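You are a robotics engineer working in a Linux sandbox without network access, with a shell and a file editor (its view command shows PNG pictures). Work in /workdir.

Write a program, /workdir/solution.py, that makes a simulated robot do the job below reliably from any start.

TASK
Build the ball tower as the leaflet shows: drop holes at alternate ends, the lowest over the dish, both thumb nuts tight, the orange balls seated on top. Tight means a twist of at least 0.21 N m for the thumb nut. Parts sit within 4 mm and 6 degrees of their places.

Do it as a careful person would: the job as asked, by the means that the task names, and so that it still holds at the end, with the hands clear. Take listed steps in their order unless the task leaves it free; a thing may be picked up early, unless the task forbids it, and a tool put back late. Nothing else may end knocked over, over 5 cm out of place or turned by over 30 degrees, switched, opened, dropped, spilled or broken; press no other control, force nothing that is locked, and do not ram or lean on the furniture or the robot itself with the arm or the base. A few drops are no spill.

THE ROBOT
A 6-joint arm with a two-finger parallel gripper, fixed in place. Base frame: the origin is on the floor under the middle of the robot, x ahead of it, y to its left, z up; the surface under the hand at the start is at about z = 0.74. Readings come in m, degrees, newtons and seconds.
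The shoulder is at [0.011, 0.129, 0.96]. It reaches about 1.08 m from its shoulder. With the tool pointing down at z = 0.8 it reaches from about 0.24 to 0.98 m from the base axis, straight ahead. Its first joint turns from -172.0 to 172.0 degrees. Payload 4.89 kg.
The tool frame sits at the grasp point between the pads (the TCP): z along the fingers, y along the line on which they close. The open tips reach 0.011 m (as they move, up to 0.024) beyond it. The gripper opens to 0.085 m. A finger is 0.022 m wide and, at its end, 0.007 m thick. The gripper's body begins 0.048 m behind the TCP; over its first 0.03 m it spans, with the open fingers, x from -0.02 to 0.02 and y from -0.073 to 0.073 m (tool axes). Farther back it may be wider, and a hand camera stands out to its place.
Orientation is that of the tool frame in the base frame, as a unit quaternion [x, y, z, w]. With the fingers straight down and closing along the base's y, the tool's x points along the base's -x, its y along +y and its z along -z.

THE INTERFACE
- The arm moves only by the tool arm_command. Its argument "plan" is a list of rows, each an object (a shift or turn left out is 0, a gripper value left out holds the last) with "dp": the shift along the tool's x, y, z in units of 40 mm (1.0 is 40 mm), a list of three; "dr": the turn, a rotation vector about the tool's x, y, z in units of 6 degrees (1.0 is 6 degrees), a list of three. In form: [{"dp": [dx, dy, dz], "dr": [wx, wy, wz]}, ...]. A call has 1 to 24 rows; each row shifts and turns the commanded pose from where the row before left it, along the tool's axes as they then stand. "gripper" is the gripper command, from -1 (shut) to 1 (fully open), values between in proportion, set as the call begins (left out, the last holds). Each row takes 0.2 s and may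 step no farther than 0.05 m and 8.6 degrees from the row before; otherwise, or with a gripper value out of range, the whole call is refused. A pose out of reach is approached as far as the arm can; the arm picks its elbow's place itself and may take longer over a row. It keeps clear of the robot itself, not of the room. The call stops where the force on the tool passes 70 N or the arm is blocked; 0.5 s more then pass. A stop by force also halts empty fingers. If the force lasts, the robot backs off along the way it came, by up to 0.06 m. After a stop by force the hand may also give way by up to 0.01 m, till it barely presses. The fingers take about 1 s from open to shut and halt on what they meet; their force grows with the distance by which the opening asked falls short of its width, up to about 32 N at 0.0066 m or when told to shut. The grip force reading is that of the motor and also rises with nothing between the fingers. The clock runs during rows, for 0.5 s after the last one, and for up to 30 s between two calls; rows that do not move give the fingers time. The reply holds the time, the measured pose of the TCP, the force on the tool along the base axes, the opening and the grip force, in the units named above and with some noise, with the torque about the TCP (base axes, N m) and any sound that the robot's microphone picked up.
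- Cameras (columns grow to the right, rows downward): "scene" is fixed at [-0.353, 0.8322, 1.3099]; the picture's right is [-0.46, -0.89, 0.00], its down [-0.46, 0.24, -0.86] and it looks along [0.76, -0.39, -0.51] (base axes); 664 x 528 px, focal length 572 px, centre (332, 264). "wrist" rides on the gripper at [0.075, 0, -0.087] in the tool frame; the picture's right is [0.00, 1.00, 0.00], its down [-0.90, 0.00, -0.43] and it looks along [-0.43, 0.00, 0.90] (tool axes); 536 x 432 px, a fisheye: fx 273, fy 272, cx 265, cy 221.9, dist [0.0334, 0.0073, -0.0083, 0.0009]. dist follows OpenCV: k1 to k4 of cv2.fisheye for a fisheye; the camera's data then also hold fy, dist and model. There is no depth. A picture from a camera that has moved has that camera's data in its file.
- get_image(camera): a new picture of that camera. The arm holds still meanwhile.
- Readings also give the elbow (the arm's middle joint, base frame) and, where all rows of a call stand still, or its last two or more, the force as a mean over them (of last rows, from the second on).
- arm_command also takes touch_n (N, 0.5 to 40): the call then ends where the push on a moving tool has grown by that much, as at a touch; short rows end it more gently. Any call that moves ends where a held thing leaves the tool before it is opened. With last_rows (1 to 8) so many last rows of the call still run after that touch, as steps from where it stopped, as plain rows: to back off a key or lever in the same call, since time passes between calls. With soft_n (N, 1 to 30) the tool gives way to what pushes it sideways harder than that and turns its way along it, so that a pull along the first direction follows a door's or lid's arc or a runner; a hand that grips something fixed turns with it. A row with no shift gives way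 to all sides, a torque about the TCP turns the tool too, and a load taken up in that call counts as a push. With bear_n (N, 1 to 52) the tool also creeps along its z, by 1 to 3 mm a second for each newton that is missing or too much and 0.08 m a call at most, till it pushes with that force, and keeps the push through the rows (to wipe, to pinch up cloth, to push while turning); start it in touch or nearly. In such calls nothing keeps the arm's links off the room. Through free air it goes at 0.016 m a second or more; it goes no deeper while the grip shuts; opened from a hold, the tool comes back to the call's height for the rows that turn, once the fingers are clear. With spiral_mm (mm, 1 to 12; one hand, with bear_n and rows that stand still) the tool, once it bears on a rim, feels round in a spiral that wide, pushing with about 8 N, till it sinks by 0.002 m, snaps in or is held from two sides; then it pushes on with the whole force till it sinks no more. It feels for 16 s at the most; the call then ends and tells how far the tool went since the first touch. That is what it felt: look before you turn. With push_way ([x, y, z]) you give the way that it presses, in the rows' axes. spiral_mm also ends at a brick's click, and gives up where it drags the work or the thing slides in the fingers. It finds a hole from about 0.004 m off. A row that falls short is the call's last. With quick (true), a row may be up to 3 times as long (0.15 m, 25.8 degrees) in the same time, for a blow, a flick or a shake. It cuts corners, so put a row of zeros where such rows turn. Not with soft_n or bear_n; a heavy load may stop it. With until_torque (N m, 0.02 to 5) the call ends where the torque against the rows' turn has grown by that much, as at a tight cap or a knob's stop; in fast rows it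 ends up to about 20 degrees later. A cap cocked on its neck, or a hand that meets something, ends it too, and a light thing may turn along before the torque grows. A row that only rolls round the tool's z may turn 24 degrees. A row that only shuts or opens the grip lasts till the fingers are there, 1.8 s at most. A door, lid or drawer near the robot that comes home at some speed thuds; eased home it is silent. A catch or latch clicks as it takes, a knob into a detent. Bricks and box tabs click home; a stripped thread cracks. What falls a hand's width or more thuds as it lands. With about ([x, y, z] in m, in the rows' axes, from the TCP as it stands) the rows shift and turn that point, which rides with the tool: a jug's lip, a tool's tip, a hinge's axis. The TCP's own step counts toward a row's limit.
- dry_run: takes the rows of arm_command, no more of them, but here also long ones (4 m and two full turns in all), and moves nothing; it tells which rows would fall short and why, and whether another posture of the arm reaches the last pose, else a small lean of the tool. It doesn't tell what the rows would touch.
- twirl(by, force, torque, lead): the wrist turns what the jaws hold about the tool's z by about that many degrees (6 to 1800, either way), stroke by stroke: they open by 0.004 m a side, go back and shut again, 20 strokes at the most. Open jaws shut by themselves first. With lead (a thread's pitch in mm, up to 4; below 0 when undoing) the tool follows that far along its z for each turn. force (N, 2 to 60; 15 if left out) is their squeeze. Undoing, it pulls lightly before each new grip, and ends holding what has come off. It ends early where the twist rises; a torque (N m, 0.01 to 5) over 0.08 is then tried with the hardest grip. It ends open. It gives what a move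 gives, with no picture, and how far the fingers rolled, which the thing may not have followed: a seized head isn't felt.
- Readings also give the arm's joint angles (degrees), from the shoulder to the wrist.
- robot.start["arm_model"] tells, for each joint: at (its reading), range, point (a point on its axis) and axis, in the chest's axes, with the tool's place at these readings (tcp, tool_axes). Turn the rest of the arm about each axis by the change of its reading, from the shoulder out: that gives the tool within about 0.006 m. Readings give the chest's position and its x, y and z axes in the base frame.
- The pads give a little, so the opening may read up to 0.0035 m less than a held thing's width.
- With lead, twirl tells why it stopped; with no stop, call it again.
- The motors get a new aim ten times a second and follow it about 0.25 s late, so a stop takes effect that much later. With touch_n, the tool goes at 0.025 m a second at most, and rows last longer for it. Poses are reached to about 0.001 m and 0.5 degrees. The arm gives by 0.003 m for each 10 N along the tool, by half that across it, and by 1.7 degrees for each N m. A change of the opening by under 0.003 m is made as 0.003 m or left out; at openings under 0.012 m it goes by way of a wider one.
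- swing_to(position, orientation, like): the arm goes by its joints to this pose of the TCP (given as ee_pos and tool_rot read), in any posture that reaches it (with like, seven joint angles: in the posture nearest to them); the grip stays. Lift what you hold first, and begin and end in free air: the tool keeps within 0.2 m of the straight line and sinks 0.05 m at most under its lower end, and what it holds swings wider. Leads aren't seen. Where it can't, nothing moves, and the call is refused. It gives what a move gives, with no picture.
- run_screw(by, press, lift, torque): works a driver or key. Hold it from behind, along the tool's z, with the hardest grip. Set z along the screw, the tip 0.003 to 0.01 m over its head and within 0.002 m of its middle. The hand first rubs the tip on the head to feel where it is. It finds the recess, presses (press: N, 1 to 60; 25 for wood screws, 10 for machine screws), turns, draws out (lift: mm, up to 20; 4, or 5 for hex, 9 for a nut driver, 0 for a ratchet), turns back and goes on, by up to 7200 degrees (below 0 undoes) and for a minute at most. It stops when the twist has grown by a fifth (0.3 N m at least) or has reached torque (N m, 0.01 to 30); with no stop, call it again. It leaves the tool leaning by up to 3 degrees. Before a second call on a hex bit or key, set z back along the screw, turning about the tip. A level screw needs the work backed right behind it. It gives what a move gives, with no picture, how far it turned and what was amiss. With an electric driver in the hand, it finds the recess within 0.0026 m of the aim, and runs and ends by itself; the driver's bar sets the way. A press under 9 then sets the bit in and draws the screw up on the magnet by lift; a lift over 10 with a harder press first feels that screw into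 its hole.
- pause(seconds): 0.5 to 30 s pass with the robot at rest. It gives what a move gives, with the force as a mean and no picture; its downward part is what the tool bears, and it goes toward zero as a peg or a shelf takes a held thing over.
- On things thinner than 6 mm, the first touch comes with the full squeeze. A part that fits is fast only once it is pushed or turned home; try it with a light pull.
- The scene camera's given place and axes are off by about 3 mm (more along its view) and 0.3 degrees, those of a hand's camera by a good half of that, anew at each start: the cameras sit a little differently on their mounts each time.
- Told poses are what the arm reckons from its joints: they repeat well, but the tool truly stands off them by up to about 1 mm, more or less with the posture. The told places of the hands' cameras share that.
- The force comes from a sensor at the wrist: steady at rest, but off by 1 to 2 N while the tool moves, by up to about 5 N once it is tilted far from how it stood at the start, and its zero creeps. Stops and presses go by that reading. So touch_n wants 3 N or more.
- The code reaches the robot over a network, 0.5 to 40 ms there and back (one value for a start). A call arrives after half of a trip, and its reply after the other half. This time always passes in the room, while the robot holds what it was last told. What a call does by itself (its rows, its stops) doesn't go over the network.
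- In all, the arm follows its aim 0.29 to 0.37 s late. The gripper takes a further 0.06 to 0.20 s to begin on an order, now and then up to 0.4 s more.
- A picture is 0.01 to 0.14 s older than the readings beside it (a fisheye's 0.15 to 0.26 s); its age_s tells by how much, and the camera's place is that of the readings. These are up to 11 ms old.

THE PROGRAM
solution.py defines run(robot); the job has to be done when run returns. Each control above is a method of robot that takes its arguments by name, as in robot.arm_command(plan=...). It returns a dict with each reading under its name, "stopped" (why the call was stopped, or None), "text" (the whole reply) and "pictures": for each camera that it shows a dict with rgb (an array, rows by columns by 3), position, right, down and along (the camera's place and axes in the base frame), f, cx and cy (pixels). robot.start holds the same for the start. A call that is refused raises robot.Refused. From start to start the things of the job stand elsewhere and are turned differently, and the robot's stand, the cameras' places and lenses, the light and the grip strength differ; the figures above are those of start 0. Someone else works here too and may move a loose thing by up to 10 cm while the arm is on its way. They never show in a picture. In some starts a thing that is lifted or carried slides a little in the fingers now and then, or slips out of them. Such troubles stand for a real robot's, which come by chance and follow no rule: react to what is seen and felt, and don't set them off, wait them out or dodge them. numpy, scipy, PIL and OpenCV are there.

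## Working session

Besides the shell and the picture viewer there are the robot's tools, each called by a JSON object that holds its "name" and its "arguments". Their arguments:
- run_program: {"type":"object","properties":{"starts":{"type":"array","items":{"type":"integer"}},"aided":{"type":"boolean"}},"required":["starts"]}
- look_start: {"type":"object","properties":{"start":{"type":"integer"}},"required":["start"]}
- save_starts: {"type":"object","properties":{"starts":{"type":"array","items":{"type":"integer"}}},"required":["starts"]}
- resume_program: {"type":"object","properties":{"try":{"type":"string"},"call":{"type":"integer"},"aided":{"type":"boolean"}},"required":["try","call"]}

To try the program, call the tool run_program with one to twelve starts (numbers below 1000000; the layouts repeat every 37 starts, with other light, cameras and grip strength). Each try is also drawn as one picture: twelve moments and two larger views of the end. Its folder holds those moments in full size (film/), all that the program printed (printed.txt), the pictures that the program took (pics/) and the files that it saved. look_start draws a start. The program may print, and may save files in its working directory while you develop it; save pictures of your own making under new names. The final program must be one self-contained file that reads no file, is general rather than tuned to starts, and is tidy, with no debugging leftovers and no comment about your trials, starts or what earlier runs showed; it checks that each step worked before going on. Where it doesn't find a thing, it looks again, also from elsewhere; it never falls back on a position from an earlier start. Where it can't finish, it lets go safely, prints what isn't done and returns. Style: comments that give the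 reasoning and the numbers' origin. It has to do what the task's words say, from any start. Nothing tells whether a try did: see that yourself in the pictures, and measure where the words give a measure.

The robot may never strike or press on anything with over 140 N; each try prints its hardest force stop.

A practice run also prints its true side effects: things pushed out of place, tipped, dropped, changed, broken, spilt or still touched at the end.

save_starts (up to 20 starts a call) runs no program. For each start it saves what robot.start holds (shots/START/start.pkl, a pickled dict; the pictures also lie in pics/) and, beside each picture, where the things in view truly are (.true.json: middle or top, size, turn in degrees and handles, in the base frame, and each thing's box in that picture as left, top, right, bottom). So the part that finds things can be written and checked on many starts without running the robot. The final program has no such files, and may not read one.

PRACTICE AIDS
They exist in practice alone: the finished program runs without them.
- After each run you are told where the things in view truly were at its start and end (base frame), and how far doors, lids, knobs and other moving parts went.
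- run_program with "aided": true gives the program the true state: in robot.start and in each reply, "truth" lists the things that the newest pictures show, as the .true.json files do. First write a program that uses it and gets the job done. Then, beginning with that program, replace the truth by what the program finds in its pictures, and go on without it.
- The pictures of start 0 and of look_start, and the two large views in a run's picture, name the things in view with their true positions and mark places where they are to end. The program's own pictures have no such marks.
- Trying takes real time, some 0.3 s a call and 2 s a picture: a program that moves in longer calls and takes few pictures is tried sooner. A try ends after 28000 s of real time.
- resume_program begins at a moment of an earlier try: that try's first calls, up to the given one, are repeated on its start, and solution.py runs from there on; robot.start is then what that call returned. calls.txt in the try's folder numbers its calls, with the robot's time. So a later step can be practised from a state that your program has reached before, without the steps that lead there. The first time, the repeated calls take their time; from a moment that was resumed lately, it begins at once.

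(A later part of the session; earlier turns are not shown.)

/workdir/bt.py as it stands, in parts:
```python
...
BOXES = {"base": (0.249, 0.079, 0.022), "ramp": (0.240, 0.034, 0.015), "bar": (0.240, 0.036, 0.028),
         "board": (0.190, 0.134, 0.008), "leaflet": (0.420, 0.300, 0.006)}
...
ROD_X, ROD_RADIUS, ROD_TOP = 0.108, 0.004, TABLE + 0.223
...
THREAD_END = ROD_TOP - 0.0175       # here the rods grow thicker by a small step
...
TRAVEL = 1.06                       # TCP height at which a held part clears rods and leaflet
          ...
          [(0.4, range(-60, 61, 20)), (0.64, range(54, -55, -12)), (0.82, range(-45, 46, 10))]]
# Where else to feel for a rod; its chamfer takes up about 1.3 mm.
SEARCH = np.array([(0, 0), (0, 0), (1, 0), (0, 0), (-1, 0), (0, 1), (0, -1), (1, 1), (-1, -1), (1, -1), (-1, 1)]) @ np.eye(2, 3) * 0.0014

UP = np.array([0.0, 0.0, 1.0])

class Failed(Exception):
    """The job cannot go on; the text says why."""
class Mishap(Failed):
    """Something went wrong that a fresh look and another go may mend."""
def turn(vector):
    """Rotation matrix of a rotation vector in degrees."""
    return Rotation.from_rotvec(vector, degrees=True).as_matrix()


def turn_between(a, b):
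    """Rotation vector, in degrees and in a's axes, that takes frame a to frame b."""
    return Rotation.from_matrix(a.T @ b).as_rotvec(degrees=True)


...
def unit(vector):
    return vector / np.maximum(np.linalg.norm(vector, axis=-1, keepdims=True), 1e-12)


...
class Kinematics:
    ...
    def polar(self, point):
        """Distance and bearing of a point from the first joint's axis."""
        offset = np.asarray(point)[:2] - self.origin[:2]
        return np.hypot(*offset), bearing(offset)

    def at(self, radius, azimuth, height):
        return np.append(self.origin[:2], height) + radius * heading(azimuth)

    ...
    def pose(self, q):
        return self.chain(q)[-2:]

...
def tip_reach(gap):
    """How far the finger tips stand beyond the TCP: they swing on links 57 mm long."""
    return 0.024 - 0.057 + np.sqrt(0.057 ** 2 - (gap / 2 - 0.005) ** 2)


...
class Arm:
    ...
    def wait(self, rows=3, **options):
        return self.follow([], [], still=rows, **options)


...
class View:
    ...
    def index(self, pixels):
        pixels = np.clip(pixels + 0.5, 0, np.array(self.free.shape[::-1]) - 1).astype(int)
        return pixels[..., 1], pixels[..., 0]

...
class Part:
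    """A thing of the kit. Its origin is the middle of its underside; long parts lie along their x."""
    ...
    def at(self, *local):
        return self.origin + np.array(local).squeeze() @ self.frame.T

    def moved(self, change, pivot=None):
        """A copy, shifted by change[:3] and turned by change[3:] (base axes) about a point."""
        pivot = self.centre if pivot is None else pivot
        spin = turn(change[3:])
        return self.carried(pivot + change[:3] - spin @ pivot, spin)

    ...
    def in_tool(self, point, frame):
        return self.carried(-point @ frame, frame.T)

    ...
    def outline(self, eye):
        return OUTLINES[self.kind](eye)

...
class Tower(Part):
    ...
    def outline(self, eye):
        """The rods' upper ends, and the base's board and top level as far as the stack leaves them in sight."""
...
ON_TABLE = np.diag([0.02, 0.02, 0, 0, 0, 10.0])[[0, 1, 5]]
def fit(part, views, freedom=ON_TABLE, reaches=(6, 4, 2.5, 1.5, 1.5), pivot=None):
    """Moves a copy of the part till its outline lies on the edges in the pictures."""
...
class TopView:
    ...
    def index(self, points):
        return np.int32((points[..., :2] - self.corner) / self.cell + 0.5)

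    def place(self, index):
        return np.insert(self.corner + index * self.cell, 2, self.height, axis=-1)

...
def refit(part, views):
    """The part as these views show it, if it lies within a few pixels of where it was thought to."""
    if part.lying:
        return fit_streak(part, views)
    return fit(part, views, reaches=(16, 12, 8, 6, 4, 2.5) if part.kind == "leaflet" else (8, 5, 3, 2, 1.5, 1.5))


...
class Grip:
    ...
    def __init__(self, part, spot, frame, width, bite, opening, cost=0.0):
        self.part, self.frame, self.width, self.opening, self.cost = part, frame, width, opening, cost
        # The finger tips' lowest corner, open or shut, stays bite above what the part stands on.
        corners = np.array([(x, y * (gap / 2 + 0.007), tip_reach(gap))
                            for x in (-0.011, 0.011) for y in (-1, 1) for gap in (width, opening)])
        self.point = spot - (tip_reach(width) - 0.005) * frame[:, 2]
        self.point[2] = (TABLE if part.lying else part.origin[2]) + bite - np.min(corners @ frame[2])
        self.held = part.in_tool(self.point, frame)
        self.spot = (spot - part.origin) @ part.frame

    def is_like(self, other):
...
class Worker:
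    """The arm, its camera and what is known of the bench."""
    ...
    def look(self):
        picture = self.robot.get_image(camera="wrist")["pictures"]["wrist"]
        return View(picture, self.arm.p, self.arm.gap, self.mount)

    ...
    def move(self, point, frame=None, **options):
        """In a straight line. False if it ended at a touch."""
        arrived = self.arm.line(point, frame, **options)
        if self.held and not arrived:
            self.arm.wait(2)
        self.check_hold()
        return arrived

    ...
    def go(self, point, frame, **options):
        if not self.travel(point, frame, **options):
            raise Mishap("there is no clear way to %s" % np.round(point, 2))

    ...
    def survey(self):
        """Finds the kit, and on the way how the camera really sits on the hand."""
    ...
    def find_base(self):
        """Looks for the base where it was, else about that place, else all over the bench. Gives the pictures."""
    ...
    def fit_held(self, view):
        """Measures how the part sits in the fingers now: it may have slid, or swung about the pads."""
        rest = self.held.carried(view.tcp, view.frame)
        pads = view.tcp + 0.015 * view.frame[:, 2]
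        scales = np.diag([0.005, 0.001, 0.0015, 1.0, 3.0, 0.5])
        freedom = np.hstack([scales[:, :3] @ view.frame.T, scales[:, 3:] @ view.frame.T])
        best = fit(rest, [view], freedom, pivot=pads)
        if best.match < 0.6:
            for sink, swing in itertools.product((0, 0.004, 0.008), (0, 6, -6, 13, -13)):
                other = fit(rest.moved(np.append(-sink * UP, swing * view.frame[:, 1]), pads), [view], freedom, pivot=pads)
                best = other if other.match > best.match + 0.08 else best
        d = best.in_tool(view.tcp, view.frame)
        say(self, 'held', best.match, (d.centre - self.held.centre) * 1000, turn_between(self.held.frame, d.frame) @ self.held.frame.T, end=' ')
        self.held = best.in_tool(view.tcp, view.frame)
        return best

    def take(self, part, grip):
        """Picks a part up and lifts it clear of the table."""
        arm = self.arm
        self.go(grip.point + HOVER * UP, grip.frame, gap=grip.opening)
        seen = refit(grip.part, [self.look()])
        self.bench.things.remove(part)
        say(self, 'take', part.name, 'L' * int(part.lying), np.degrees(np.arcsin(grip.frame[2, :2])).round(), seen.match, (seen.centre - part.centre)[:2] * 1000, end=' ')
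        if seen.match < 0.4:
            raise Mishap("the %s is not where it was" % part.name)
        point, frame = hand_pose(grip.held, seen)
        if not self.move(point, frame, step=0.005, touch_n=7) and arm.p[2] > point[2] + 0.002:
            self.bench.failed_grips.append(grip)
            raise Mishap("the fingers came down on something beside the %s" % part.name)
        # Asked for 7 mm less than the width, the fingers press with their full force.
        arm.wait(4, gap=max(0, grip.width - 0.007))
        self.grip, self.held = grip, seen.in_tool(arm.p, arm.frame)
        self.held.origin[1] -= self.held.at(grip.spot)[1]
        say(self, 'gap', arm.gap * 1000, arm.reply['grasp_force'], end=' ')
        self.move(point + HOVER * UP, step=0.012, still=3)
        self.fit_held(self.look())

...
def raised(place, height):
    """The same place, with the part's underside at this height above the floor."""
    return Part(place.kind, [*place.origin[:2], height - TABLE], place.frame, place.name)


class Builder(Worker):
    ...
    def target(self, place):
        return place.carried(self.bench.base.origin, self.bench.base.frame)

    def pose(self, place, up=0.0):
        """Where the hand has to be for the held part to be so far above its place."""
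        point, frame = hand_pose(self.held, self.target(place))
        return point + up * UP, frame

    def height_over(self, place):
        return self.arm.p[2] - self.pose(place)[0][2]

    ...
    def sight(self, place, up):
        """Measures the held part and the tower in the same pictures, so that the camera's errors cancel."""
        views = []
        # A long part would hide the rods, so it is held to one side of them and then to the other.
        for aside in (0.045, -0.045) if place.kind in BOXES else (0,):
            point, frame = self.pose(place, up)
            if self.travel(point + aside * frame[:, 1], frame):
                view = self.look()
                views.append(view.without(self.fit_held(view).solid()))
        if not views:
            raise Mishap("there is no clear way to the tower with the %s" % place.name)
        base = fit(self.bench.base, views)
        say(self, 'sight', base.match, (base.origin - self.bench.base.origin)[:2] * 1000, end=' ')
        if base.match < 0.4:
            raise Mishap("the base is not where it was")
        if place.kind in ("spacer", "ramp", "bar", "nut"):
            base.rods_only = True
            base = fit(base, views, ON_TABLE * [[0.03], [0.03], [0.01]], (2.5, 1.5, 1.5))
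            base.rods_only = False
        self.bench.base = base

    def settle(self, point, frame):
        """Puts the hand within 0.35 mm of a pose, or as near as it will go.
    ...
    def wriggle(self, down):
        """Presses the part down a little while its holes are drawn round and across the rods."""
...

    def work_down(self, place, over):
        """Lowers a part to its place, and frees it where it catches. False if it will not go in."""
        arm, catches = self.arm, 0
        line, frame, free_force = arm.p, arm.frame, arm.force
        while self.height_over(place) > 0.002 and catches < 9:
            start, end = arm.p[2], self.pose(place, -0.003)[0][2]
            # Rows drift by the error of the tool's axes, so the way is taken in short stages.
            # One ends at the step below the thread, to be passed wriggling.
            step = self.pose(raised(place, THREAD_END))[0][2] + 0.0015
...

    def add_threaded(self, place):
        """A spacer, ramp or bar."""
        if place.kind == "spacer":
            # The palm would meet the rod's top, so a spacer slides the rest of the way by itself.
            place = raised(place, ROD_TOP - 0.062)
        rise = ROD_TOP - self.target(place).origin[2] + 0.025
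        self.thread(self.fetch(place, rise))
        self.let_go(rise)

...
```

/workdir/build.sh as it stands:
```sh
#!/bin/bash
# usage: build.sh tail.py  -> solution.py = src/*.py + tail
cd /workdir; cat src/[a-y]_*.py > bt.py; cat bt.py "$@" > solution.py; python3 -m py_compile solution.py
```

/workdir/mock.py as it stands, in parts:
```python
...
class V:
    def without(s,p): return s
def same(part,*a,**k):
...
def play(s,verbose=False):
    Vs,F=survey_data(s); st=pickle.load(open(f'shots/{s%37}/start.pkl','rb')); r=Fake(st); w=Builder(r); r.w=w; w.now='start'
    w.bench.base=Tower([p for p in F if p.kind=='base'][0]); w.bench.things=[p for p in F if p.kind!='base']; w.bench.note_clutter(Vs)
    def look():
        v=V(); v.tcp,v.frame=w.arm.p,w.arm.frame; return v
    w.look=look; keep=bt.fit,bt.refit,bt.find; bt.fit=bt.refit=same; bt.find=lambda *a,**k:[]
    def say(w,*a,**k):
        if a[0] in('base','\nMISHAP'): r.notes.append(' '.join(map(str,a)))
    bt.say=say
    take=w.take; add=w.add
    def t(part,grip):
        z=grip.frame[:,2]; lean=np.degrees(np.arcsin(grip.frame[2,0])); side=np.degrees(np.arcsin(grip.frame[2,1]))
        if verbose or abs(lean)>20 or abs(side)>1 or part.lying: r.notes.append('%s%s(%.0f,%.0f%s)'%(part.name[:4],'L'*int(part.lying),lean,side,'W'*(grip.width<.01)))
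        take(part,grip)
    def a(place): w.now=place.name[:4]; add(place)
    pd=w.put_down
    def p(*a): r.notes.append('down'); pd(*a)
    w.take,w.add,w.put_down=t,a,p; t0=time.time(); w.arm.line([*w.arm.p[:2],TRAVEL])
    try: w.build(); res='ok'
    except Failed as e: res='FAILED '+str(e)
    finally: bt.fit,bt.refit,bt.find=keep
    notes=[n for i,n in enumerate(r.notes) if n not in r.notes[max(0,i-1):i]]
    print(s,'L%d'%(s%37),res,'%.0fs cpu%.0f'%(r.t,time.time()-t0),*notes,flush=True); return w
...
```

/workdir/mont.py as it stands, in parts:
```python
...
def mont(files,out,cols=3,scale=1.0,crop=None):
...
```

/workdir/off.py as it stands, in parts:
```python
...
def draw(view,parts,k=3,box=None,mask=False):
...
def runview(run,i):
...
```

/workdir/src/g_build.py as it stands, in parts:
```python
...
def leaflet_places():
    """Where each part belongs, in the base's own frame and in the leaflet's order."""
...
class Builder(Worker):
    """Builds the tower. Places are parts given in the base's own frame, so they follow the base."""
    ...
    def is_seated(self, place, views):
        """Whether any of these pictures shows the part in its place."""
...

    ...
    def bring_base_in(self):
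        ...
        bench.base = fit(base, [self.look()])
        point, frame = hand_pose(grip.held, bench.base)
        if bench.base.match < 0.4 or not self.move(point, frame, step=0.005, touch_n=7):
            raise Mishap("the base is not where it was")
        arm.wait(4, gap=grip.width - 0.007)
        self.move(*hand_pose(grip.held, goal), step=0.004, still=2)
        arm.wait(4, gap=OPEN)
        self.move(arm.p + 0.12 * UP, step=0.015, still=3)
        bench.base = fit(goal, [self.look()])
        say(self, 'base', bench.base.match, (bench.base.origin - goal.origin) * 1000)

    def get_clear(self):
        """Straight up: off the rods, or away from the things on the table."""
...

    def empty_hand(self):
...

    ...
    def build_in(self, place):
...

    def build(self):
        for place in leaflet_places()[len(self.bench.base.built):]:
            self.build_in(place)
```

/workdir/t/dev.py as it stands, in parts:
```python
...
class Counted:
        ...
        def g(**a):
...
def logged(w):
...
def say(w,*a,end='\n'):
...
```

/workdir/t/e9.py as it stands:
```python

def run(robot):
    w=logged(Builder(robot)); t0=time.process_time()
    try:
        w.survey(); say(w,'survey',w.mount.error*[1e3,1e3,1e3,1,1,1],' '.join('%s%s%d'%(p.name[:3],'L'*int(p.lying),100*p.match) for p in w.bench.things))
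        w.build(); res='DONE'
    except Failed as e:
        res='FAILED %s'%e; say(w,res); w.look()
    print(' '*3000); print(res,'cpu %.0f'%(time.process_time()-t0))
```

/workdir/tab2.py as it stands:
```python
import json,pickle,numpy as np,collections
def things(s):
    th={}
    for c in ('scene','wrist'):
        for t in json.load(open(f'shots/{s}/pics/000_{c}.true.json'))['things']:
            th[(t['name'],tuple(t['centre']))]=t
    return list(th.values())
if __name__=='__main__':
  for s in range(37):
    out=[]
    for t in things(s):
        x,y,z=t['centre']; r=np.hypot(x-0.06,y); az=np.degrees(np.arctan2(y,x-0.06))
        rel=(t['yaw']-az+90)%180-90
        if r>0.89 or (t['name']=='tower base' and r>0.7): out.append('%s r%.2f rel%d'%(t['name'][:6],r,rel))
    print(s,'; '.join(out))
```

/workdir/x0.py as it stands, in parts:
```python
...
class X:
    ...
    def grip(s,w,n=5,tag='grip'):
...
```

View /workdir/v/a.png

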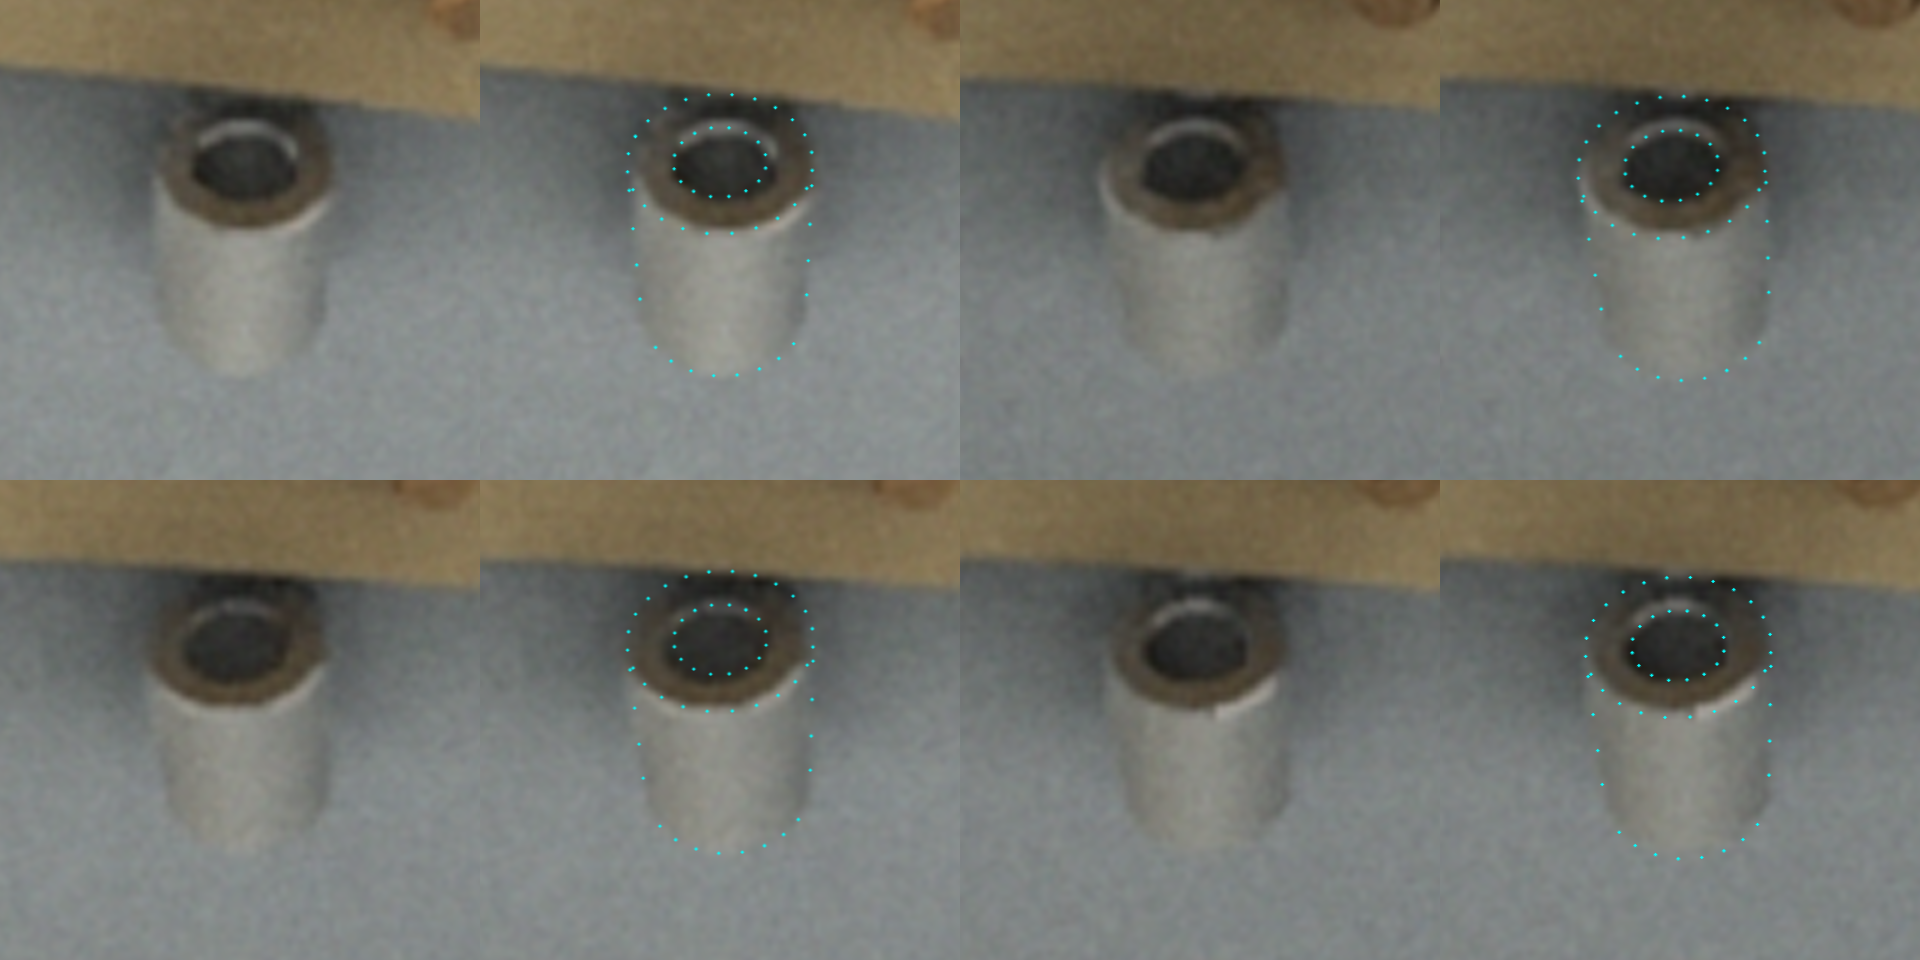

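```bash
cd /workdir; cat > /tmp/f4.py <<'P'
import sys; sys.path.insert(0,'/workdir')
from off import *
ims=[]
for r,i in (('033_start12',84),('033_start9',30)):
    v=runview(r,i); g=v.st['grip']; h=v.held
    ims.append(draw(v,[h],k=1.7))
    y=v.frame[:,1]*np.sign(v.frame[:,1]@h.frame[:,1]); ax=np.cross(h.frame[:,1],y); rot=unit(ax)*np.degrees(np.arcsin(np.linalg.norm(ax)))
    piv=h.at(g['spot'])+.5*h.height*UP*0+0.004*UP; piv=v.tcp+(tip_reach(g['width'])-.005)*v.frame[:,2]
    rest=h.moved(np.append(0*UP,rot),piv); pads=v.tcp+0.015*v.frame[:,2]
    sc=np.diag([0.005,0.001,0.003,1.0,3.0,0.5]); fr=np.hstack([sc[:,:3]@v.frame.T,sc[:,3:]@v.frame.T])
    F=[fit(rest.moved(np.append(s*v.frame[:,2],sw*v.frame[:,1]),pads),[v],fr,pivot=pads) for s in (-.006,-.003,0,.003,.006) for sw in (0,6,-6)]
    b=max(F,key=lambda p:p.match); print(rot,np.array([f.match for f in F]),(b.centre-rest.centre)@v.frame*1000,turn_between(rest.frame,b.frame), (b.at(g['spot'])-v.tcp)@v.frame*1000,tip_reach(g['width']))
    ims.append(draw(v,[b],k=1.7))
mont(ims,'v/a.png',2)
P
python3 /tmp/f4.py
```

```text
[  6.71 -18.68   0.35] [0.13 0.08 0.15 0.04 0.07 0.15 0.06 0.08 0.15 0.19 0.06 0.04 0.16 0.07 0.03] [-0.09 -1.65  1.8 ] [ 0.2  -0.44  0.51] [ 0.75  3.23 32.7 ] 0.022497747702046433
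[ 17.79 -21.91   0.32] [0.2  0.16 0.14 0.19 0.14 0.17 0.22 0.15 0.18 0.24 0.22 0.18 0.29 0.2  0.13] [-0.62  1.02  3.36] [0.29 0.31 0.01] [-1.01  6.93 33.34] 0.023973129631432395
```

View /workdir/v/a.png

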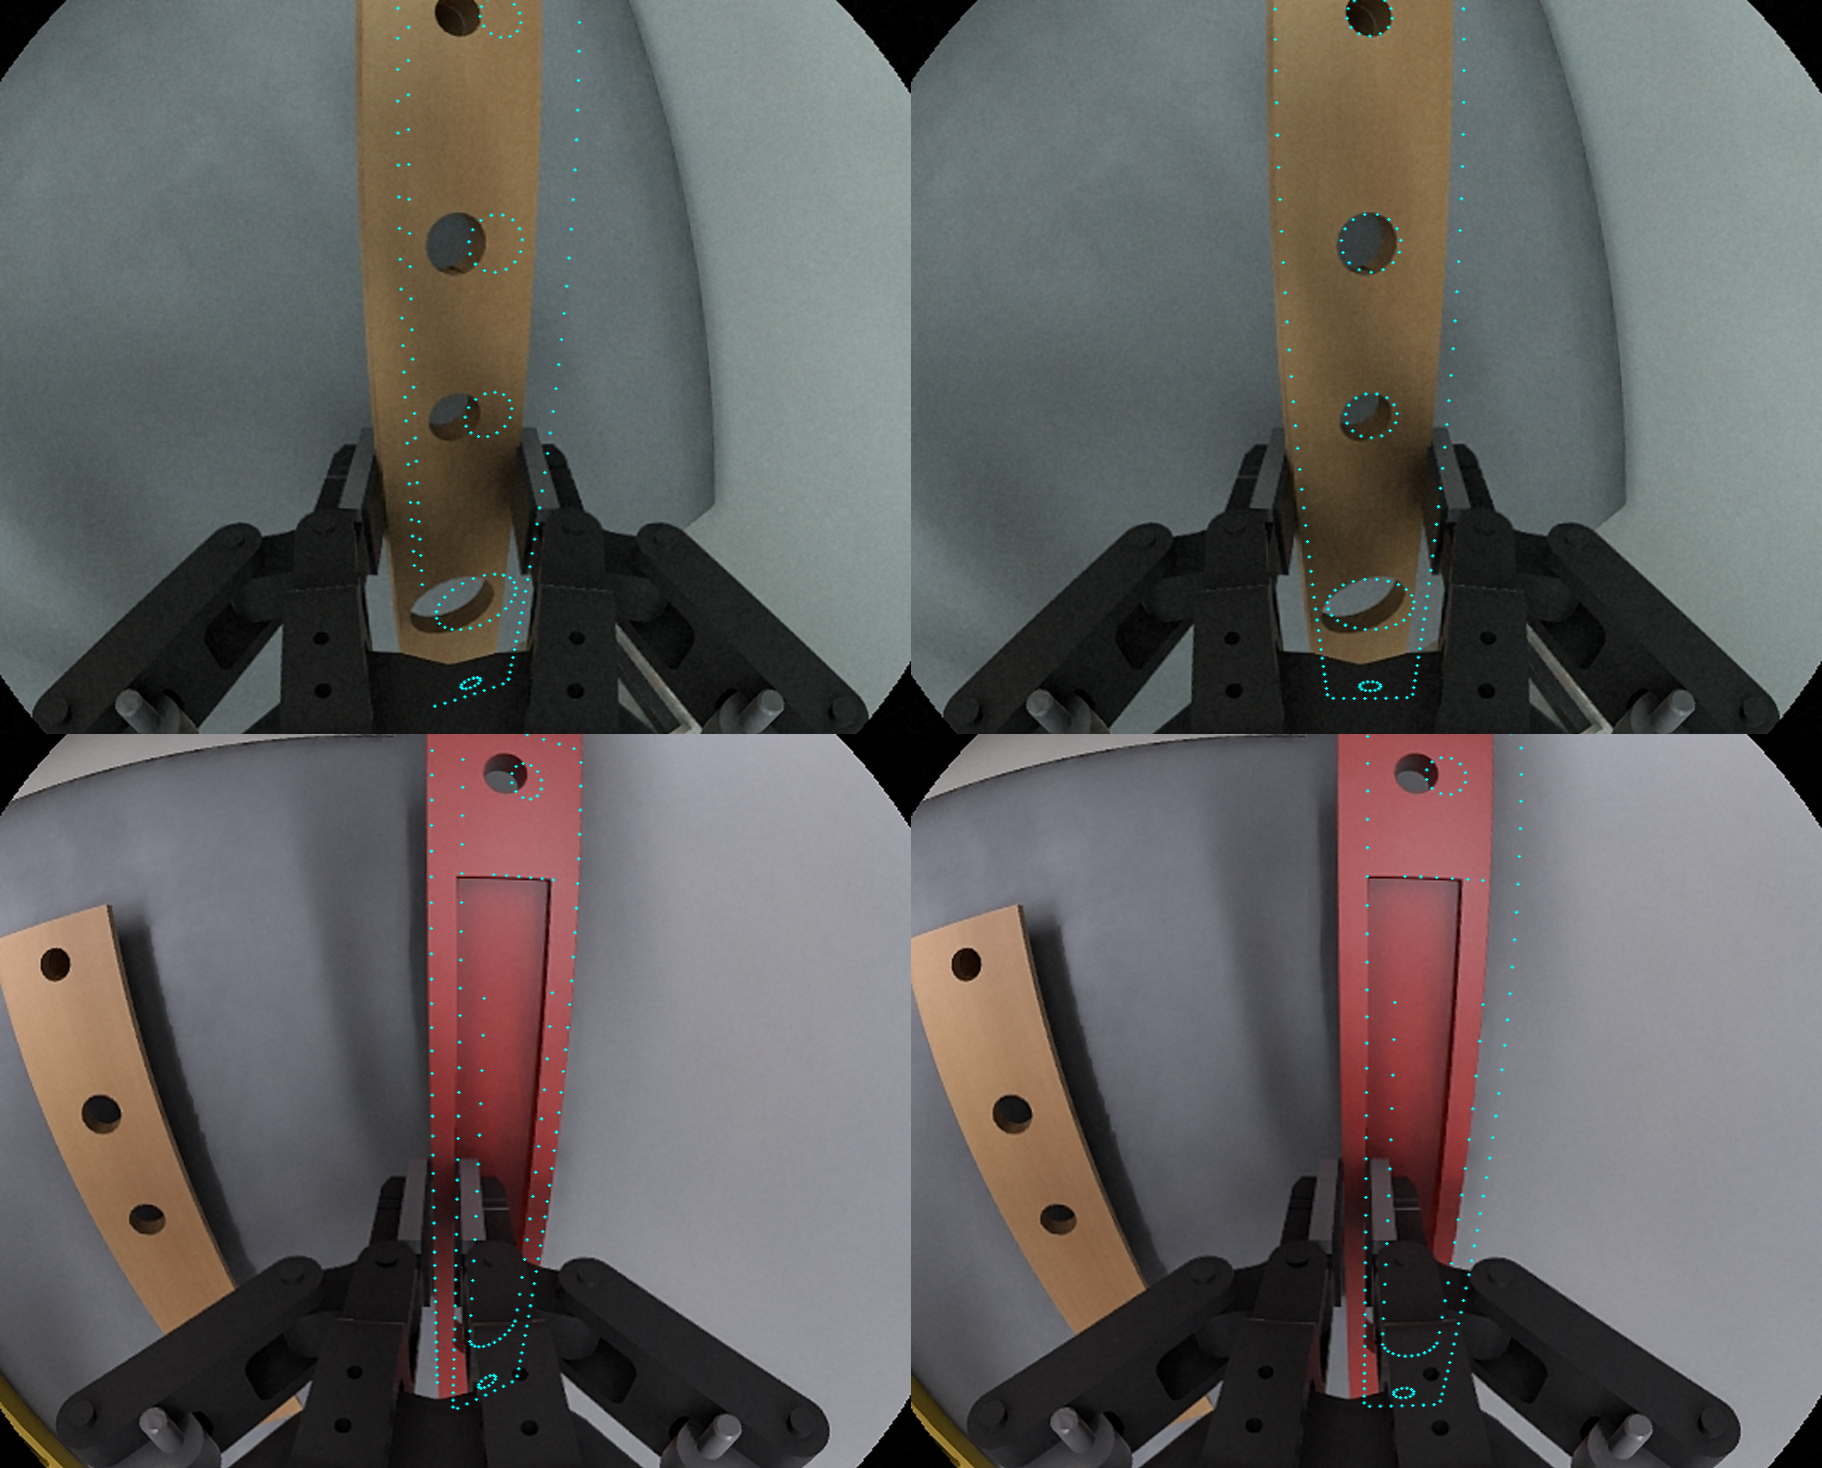

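```bash
cd /workdir; python3 - <<'P'
p='src/e_bench.py'; s=open(p).read()
s=s.replace('''        self.spot = (spot - part.origin) @ part.frame
''','''        self.spot = (spot - part.origin) @ part.frame * [1, 1, 0] + (part.height - 0.005) * UP   # between the pads
''')
open(p,'w').write(s)

p='src/f_work.py'; s=open(p).read()
old=s[s.index('        if best.match < 0.6:\n            for sink'):s.index("        d = best.in_tool")]
new='''        if best.match < 0.6:
            # A part that was gripped askew may also have turned square to the pads.
            axis, closing = rest.frame[:, 2], view.frame[:, 1]
            skew = np.degrees(np.arcsin(axis @ closing)) * unit(np.cross(closing, axis))
            squares = (0, 1) if np.linalg.norm(skew) > 3 else (0,)
            for square, sink, swing in itertools.product(squares, (0, 0.004, 0.008), (0, 6, -6, 13, -13)):
                guess = rest.moved(np.append(-sink * UP, swing * closing + square * skew), pads)
                other = fit(guess, [view], freedom, pivot=pads)
                best = other if other.match > best.match + 0.08 else best
'''
s=s.replace(old,new)
s=s.replace('''        seen = refit(grip.part, [self.look()])
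''','''        views = [self.look()]
        seen = refit(grip.part, views)
        if part.lying and seen.match < 0.5:
            # Seen aslant, a lying spacer has no gleam, only a faint outline.
            seen = fit(grip.part, views)
''')
s=s.replace("        if seen.match < 0.4:\n            raise Mishap(\"the %s is not where it was\" % part.name)","        if seen.match < (0.2 if part.lying else 0.4):\n            raise Mishap(\"the %s is not where it was\" % part.name)")
open(p,'w').write(s)

p='src/g_build.py'; s=open(p).read()
old=s[s.index('    def work_down('):s.index('    def add_threaded(')]
new='''    def ease(self, free_force):
        """Steps away from whatever presses on the part's side. The holes have 1 mm of play."""
        for _ in range(4):
            push = (self.arm.force - free_force) * [1, 1, 0]
            if np.linalg.norm(push) < 1.2:
                break
            self.move(self.arm.p + 0.001 * unit(push), still=3)
            say(self, 'ease', self.arm.force - free_force, end=' ')

    def lift_level(self):
        """Lifts the part 3 mm off what it has caught on, and gives the height of that.

        Caught at one end, a part swings in the fingers, so it is levelled about its higher end.
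        """
        arm = self.arm
        arm.wait(2)
        held = self.fit_held(self.look())
        caught = held.at(np.copysign(ROD_X, held.frame[2, 0]) * (held.kind in BOXES), 0, 0)
        spin = turn(np.degrees(np.cross(held.frame[:, 2], UP)))
        self.move(caught + spin @ (arm.p - caught) + 0.003 * UP, spin @ arm.frame, step=0.004, still=3)
        say(self, 'level', np.degrees(np.cross(held.frame[:, 2], UP)), (caught[2] - ROD_TOP) * 1000, end=' ')
        return caught[2]

    def work_down(self, place, mouth):
        """Lowers a part to its place, and frees it where it catches. False if it will not go in."""
        arm, seat = self.arm, self.target(place).origin[2]
        line, frame, free_force = arm.p, arm.frame, arm.force
        # Ledges are passed wriggling. Long parts always catch on the step below the thread, so it is one.
        ledges, catches = [THREAD_END] * (place.kind in BOXES), 0
        while catches < 7:
            # Rows drift by the error of the tool's axes, so the way is taken in stages of 40 mm.
            height = seat + self.height_over(place)
            ahead = [ledge + 0.0015 for ledge in ledges if height - 0.04 < ledge < height - 0.001]
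            goal = max(ahead + [height - 0.04, seat - 0.003])
            arrived = self.move([*line[:2], arm.p[2] + goal - height], frame, step=0.004, touch_n=6, still=3)
            say(self, '\\n   down', self.height_over(place) * 1000, arm.force - free_force, arrived, end=' ')
            if self.height_over(place) < 0.002:
                return True
            if not arrived:
                catches += 1
                if self.lift_level() > mouth - 0.005:
                    if mouth in ledges:
                        break
                    ledges.append(mouth)
                line, frame = arm.p, arm.frame
                continue
            if np.hypot(*(arm.force - free_force)[:2]) > 1.2:
                self.ease(free_force)
                line = arm.p
            if ahead:
                self.wriggle(0.002)
                self.wriggle(0.002)
        return False

    def thread(self, place, mouth=ROD_TOP):
        """Brings the held part down over the rods, or into a hole whose mouth is at this height."""
        arm, over = self.arm, raised(place, mouth)
        for offset in SEARCH:
            self.sight(over, 0.034)
            point, frame = self.pose(over, 0.005)
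            self.settle(point + offset, frame)
            if self.work_down(place, mouth):
                return
            self.move([*arm.p[:2], point[2] + 0.03], step=0.005)
        raise Mishap("the %s does not go in" % place.name)

'''
s=s.replace(old,new)
s=s.replace('''        if base.match < 0.4:
            raise Mishap("the base is not where it was")
        if place.kind in ("spacer", "ramp", "bar", "nut"):
            base.rods_only = True
            base = fit(base, views, ON_TABLE * [[0.03], [0.03], [0.01]], (2.5, 1.5, 1.5))
''','''        if base.match < 0.47:
            raise Mishap("the base is not where it was")
        if place.kind in ("spacer", "ramp", "bar", "nut"):
            base.rods_only = True
            base = fit(base, views, ON_TABLE * [[0.03], [0.03], [0.01]], (2.5, 1.5, 1.5))
            say(self, base.match, end=' ')
''')
open(p,'w').write(s)
p='src/a_head.py'; s=open(p).read()
old=s[s.index('# Where else to feel'):s.index('UP = np.array')]
s=s.replace(old,'''# Where else to feel for a rod; its chamfer takes up about 1.3 mm, and wriggling 1 mm more.
SEARCH = np.array([(0, 0, 0), (0, 0, 0), (1, 0, 0), (-1, 0, 0), (0, 1, 0), (0, -1, 0)]) * 0.0016

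''')
open(p,'w').write(s)
P
cat > /tmp/f5.py <<'P'
import sys; sys.path.insert(0,'/workdir')
from off import *
import bt
bt.say=lambda w,*a,**k: print(*a)
for r,i in (('033_start12',84),('033_start9',30)):
    v=runview(r,i); g=v.st['grip']; h=v.held.in_tool(v.tcp,v.frame); h0=Part(*g['held'])
    w=Worker.__new__(Worker); w.held=h0; spot=g['spot']*[1,1,0]+(h.height-.005)*UP; w.held.origin[1]-=w.held.at(spot)[1]
    b=w.fit_held(v)
P
./build.sh t/dev.py t/e9.py; python3 /tmp/f5.py
```

```text
held 0.5606291244141391 [ 0.46 -0.12 -1.08] [-0.19  0.33  0.27]
held 0.7655681391528185 [-1.03  3.35 -3.88] [-27.98   0.39   0.  ]
```

```bash
cd /workdir; python3 - <<'P'
p='src/g_build.py'; s=open(p).read()
s=s.replace('''            if self.height_over(place) < 0.002:
                return True''','''            if self.height_over(place) < 0.003:
                return True''')
s=s.replace('''        bench.base = fit(goal, [self.look()])
        say(self, 'base', bench.base.match, (bench.base.origin - goal.origin) * 1000)
''','''        bench.base = goal
        self.find_base()
        say(self, 'base', bench.base.match, (bench.base.origin - goal.origin) * 1000)
''')
old=s[s.index('    def build(self):'):]
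new='''    def missing(self):
        """The places of the leaflet that are still to be filled."""
        built = self.bench.base.built if self.bench.base else []
        return [place for place in leaflet_places() if not any(np.allclose(place.origin, done.origin) for done in built)]

    def build(self):
        for _ in range(3):
            for place in self.missing():
                self.build_in(place)
            # What only rests on top may have been brushed off since it was put there.
            views, base = self.find_base(), self.bench.base
            base.built = [place for place in base.built if place.kind not in ("ball", "funnel") or self.is_seated(place, views)]
            if not self.missing():
                return
        raise Failed("a part does not stay on top of the tower")

    def withdraw(self):
        """Puts down what is still in the fingers, and takes the hand up and away."""
        for _ in range(3):
            try:
                self.get_clear()
                self.empty_hand()
                self.go(self.kin.at(0.45, self.kin.polar(self.arm.p)[1], TRAVEL + 0.06), self.arm.frame)
                return
            except (Failed, self.robot.Refused):
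                continue
'''
s=s.replace(old,new)
open(p,'w').write(s)
open('src/z_run.py','w').write('''

def run(robot):
    builder = Builder(robot)
    try:
        builder.survey()
        builder.build()
        outcome = "The tower is built."
    except (Failed, robot.Refused) as reason:
        outcome = "Stopped: %s. Not built in: %s." % (reason, ", ".join(place.name for place in builder.missing()))
    builder.withdraw()
    print(outcome)
''')
open('t/e9.py','w').write('''
def run(robot):
    w=logged(Builder(robot)); t0=time.process_time()
    try:
        w.survey(); say(w,'survey',w.mount.error*[1e3,1e3,1e3,1,1,1],' '.join('%s%s%d'%(p.name[:3],'L'*int(p.lying),100*p.match) for p in w.bench.things))
        w.build(); res='DONE'
    except Failed as e:
        res='FAILED %s'%e; say(w,res); w.look()
    w.withdraw()
    print(' '*3000); print(res,'cpu %.0f'%(time.process_time()-t0))
''')
P
sed -i 's/    def without(s,p): return s/    def without(s,p): return s\n    glare=None/; s/w.look=look; keep/w.look=look; w.find_base=lambda: w.views_of_base(); keep/' mock.py; ./build.sh t/dev.py t/e9.py; python3 mock.py 9 16 5 0 12
```

```text
9 L9 ok 1100s cpu9 red(0,28W) down spacL(-38,0) down bar(0,12) down
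16 L16 ok 1166s cpu9 base [-33.54 -28.48  -0.     0.     0.     0.  ] 0.01697056274847714 0.8564813093940951 base 0.0 [0. 0. 0.] spacL(-38,0) down blue(0,36W) down bar(0,20) down
5 L5 ok 1054s cpu9 yell(0,20W) down spacL(-38,0) down bar(24,0)
0 L0 ok 1054s cpu7 spacL(45,0) down
12 L12 ok 1091s cpu9 base [-43.62  -5.77  -0.     0.     0.     0.  ] 0.007711630617800357 0.8621657297749402 base 0.0 [0. 0. 0.] bar(0,20) down
```

{"name": "run_program", "arguments": {"starts": [9,16,0,5], "aided": true}}

```text
start 9: the program ran to its end; ended at 1456 s after 554 calls; force stops 0; side effects: none; picture: runs/036_start9/film.png
truly, at the start (base frame, m): tower base middle [0.575, 0.378, 0.851], turned -141.0 degrees; catch dish middle [0.364, 0.847, 0.748], turned -79.0 degrees; metal spacer middle [0.516, 0.539, 0.752], turned -97.0 degrees; metal spacer middle [0.38, 0.431, 0.752], turned 7.0 degrees; red tower ramp middle [0.949, 0.536, 0.747], turned -51.0 degrees; metal spacer middle [0.479, 0.411, 0.752], turned -128.0 degrees; metal spacer middle [0.199, 0.765, 0.752], turned 177.0 degrees; yellow tower ramp middle [0.821, 0.302, 0.747], turned -54.0 degrees; metal spacer middle [0.284, 0.555, 0.748], turned -45.0 degrees; metal spacer middle [0.505, 0.486, 0.752], turned -51.0 degrees; green tower ramp middle [0.685, 0.117, 0.747], turned -149.0 degrees; metal spacer middle [0.256, 0.542, 0.752], turned -135.0 degrees; metal spacer middle [0.444, 0.488, 0.752], turned 81.0 degrees; blue tower ramp middle [0.606, 0.253, 0.747], turned -139.0 degrees; top bar middle [0.893, 0.444, 0.754], turned -47.0 degrees; orange ball middle [0.172, 0.656, 0.749], turned 10.0 degrees
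truly, at the end (base frame, m): tower base middle [0.574, 0.377, 0.851], turned -141.0 degrees; catch dish middle [0.521, 0.334, 0.769], turned -63.0 degrees; metal spacer middle [0.491, 0.309, 0.851], turned -143.0 degrees; metal spacer middle [0.658, 0.446, 0.773], turned 18.0 degrees; red tower ramp middle [0.574, 0.378, 0.792], turned -141.0 degrees; metal spacer middle [0.657, 0.446, 0.812], turned -126.0 degrees; metal spacer middle [0.658, 0.446, 0.89], turned 145.0 degrees; yellow tower ramp middle [0.574, 0.377, 0.831], turned 39.0 degrees; metal spacer middle [0.49, 0.309, 0.89], turned -7.0 degrees; metal spacer middle [0.657, 0.446, 0.851], turned -28.0 degrees; green tower ramp middle [0.574, 0.378, 0.87], turned -141.0 degrees; metal spacer middle [0.49, 0.309, 0.773], turned -165.0 degrees; metal spacer middle [0.491, 0.309, 0.812], turned 46.0 degrees; blue tower ramp middle [0.574, 0.377, 0.909], turned 39.0 degrees; top bar middle [0.574, 0.378, 0.931], turned -141.0 degrees; orange ball middle [0.622, 0.417, 0.951], turned -5.0 degrees
                                                                                                                                                                                                                                                                                                                                                                                                                                                                                                                                                                                                                                                                                                                                                                                                                                                                                                                                                                                                                                                                                                                                                                                                                                                                                                                                                                              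                                                                                                                                                                                                                                                                                                                                                                                                                                                                                                                                                                                                                                                                                                                                                                                                                                                                                                                                                                                                                                                                                                                                                                
FAILED the tower's base is nowhere to be seen cpu 30

start 16: the program ran to its end; ended at 1626 s after 639 calls; force stops 0; side effects: none; picture: runs/036_start16/film.png
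truly, at the start (base frame, m): tower base middle [0.665, 0.513, 0.851], turned -132.0 degrees; catch dish middle [0.505, 0.833, 0.748], turned 20.0 degrees; metal spacer middle [0.556, 0.75, 0.752], turned 43.0 degrees; metal spacer middle [0.514, 0.461, 0.752], turned 136.0 degrees; red tower ramp middle [0.809, 0.297, 0.747], turned -35.0 degrees; metal spacer middle [0.304, 0.82, 0.752], turned 172.0 degrees; metal spacer middle [0.529, 0.531, 0.752], turned 51.0 degrees; yellow tower ramp middle [0.901, 0.406, 0.747], turned -45.0 degrees; metal spacer middle [0.442, 0.785, 0.748], turned -36.0 degrees; metal spacer middle [0.608, 0.597, 0.752], turned -47.0 degrees; green tower ramp middle [0.602, 0.179, 0.747], turned -25.0 degrees; metal spacer middle [0.648, 0.681, 0.752], turned 86.0 degrees; metal spacer middle [0.461, 0.398, 0.752], turned -114.0 degrees; blue tower ramp middle [0.916, 0.624, 0.747], turned 154.0 degrees; top bar middle [0.943, 0.453, 0.754], turned -51.0 degrees; orange ball middle [0.281, 0.566, 0.749], turned -18.0 degrees
truly, at the end (base frame, m): tower base middle [0.637, 0.487, 0.851], turned -133.0 degrees; catch dish middle [0.591, 0.437, 0.769], turned 96.0 degrees; metal spacer middle [0.563, 0.408, 0.851], turned 25.0 degrees; metal spacer middle [0.563, 0.408, 0.773], turned 169.0 degrees; red tower ramp middle [0.638, 0.487, 0.792], turned -133.0 degrees; metal spacer middle [0.71, 0.566, 0.851], turned 142.0 degrees; metal spacer middle [0.711, 0.566, 0.812], turned 47.0 degrees; yellow tower ramp middle [0.637, 0.486, 0.831], turned 47.0 degrees; metal spacer middle [0.563, 0.408, 0.89], turned -129.0 degrees; metal spacer middle [0.563, 0.408, 0.812], turned -70.0 degrees; green tower ramp middle [0.637, 0.487, 0.87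], turned -133.0 degrees; metal spacer middle [0.711, 0.566, 0.89], turned 99.0 degrees; metal spacer middle [0.71, 0.566, 0.773], turned -135.0 degrees; blue tower ramp middle [0.636, 0.487, 0.909], turned 47.0 degrees; top bar middle [0.636, 0.487, 0.93], turned -133.0 degrees; orange ball middle [0.651, 0.503, 0.951], turned -32.0 degrees
                                                                                                                                                                                                                                                                                                                                                                                                                                                                                                                                                                                                                                                                                                                                                                                                                                                                                                                                                                                                                                                                                                                                                                                                                                                                                                                                                                                                                                                                                                                                                                                                                                                                                                                                                                                                                                                                                                                                                                                                                                                                                                                                        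                                                                                                                                                                                                                                                                                                                                                                                                      
FAILED the tower's base is nowhere to be seen cpu 35

start 0: the program ran to its end; ended at 1312 s after 577 calls; force stops 0; side effects: none; picture: runs/036_start0/film.png
truly, at the start (base frame, m): tower base middle [0.527, 0.424, 0.851], turned -46.0 degrees; catch dish middle [0.351, 0.789, 0.748], turned 38.0 degrees; metal spacer middle [0.359, 0.61, 0.748], turned 124.0 degrees; metal spacer middle [0.269, 0.573, 0.76], turned -137.0 degrees; red tower ramp middle [0.54, 0.079, 0.747], turned -59.0 degrees; metal spacer middle [0.362, 0.368, 0.752], turned -95.0 degrees; metal spacer middle [0.614, 0.477, 0.752], turned -74.0 degrees; yellow tower ramp middle [0.788, 0.355, 0.747], turned -44.0 degrees; metal spacer middle [0.471, 0.599, 0.752], turned 177.0 degrees; metal spacer middle [0.259, 0.52, 0.76], turned 31.0 degrees; green tower ramp middle [0.682, 0.116, 0.747], turned 133.0 degrees; metal spacer middle [0.587, 0.535, 0.752], turned -3.0 degrees; metal spacer middle [0.448, 0.323, 0.752], turned 173.0 degrees; blue tower ramp middle [0.724, 0.226, 0.747], turned 129.0 degrees; top bar middle [0.837, 0.509, 0.754], turned -178.0 degrees; orange ball middle [0.16, 0.778, 0.749], turned 72.0 degrees
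truly, at the end (base frame, m): tower base middle [0.527, 0.424, 0.851], turned -47.0 degrees; catch dish middle [0.573, 0.374, 0.769], turned 55.0 degrees; metal spacer middle [0.602, 0.346, 0.89], turned 69.0 degrees; red tower ramp middle [0.527, 0.425, 0.792], turned -47.0 degrees; metal spacer middle [0.453, 0.502, 0.773], turned -34.0 degrees; yellow tower ramp middle [0.527, 0.424, 0.831], turned 133.0 degrees; metal spacer middle [0.453, 0.502, 0.851], turned 156.0 degrees; metal spacer middle [0.453, 0.503, 0.812], turned -11.0 degrees; green tower ramp middle [0.527, 0.424, 0.87], turned -46.0 degrees; metal spacer middle [0.453, 0.502, 0.89], turned 17.0 degrees; blue tower ramp middle [0.527, 0.424, 0.909], turned 133.0 degrees; top bar middle [0.527, 0.424, 0.931], turned -46.0 degrees; orange ball middle [0.485, 0.469, 0.952], turned -48.0 degrees; orange ball middle [0.512, 0.44, 0.952], turned 15.0 degrees; ball hopper middle [0.561, 0.387, 0.952], turned 180.0 degrees; thumb nut middle [0.268, 0.884, 0.754], turned 137.0 degrees
                                                                                                                                                                                                                                                                                                                                                                                                                                                                                                                                                                                                                                                                                                                                                                                                                                                                                                                                                                                                                                                                                                                                                                                                                                                                                                                                                                                       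                                                                                                                                                                                                                                                                                                                                                                                                                                                                                                                                                                                                                                                                                                                                                                                                                                                                                                                                                                                                                                                                                                                                                       
FAILED the tower's base is nowhere to be seen cpu 32

start 5: the program ran to its end; ended at 1400 s after 536 calls; force stops 0; side effects: none; picture: runs/036_start5/film.png
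truly, at the start (base frame, m): tower base middle [0.559, 0.226, 0.851], turned 25.0 degrees; catch dish middle [0.444, 0.715, 0.748], turned -44.0 degrees; metal spacer middle [0.562, 0.413, 0.752], turned -52.0 degrees; metal spacer middle [0.472, 0.474, 0.76], turned 155.0 degrees; red tower ramp middle [0.853, 0.138, 0.747], turned -39.0 degrees; metal spacer middle [0.635, 0.435, 0.752], turned 155.0 degrees; metal spacer middle [0.726, 0.312, 0.752], turned -114.0 degrees; yellow tower ramp middle [0.967, 0.434, 0.747], turned 127.0 degrees; metal spacer middle [0.477, 0.302, 0.752], turned -118.0 degrees; metal spacer middle [0.297, 0.514, 0.752], turned -140.0 degrees; green tower ramp middle [0.667, 0.051, 0.747], turned -146.0 degrees; metal spacer middle [0.339, 0.507, 0.748], turned 139.0 degrees; metal spacer middle [0.418, 0.262, 0.752], turned 167.0 degrees; blue tower ramp middle [0.866, 0.231, 0.747], turned -47.0 degrees; top bar middle [1.04, 0.199, 0.754], turned 149.0 degrees; orange ball middle [0.457, 0.374, 0.749], turned 74.0 degrees
truly, at the end (base frame, m): tower base middle [0.559, 0.226, 0.851], turned 25.0 degrees; catch dish middle [0.621, 0.255, 0.769], turned 165.0 degrees; metal spacer middle [0.462, 0.179, 0.851], turned -54.0 degrees; metal spacer middle [0.657, 0.272, 0.812], turned 144.0 degrees; red tower ramp middle [0.559, 0.226, 0.792], turned 25.0 degrees; metal spacer middle [0.657, 0.272, 0.851], turned 113.0 degrees; metal spacer middle [0.462, 0.179, 0.89], turned -103.0 degrees; yellow tower ramp middle [0.559, 0.225, 0.831], turned -155.0 degrees; metal spacer middle [0.462, 0.18, 0.812], turned -125.0 degrees; metal spacer middle [0.657, 0.272, 0.773], turned -103.0 degrees; green tower ramp middle [0.559, 0.225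, 0.87], turned 25.0 degrees; metal spacer middle [0.657, 0.272, 0.89], turned -177.0 degrees; metal spacer middle [0.462, 0.179, 0.773], turned 147.0 degrees; blue tower ramp middle [0.56, 0.226, 0.909], turned -155.0 degrees; top bar middle [0.56, 0.226, 0.93], turned 25.0 degrees; orange ball middle [0.504, 0.199, 0.951], turned 45.0 degrees
                                                                                                                                                                                                                                                                                                                                                                                                                                                                                                                                                                                                                                                                                                                                                                                                                                                                                                                                                                                                                                                                                                                                                                                                                                                                                                                                                                                                                                                                                                                                                                                                                                                                                                                                                                                                                                                                                                                                                                                                                                                                                                                                     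                                                                                                                                                                                                                                                                                                                                                                                                         
FAILED the tower's base is nowhere to be seen cpu 28
```

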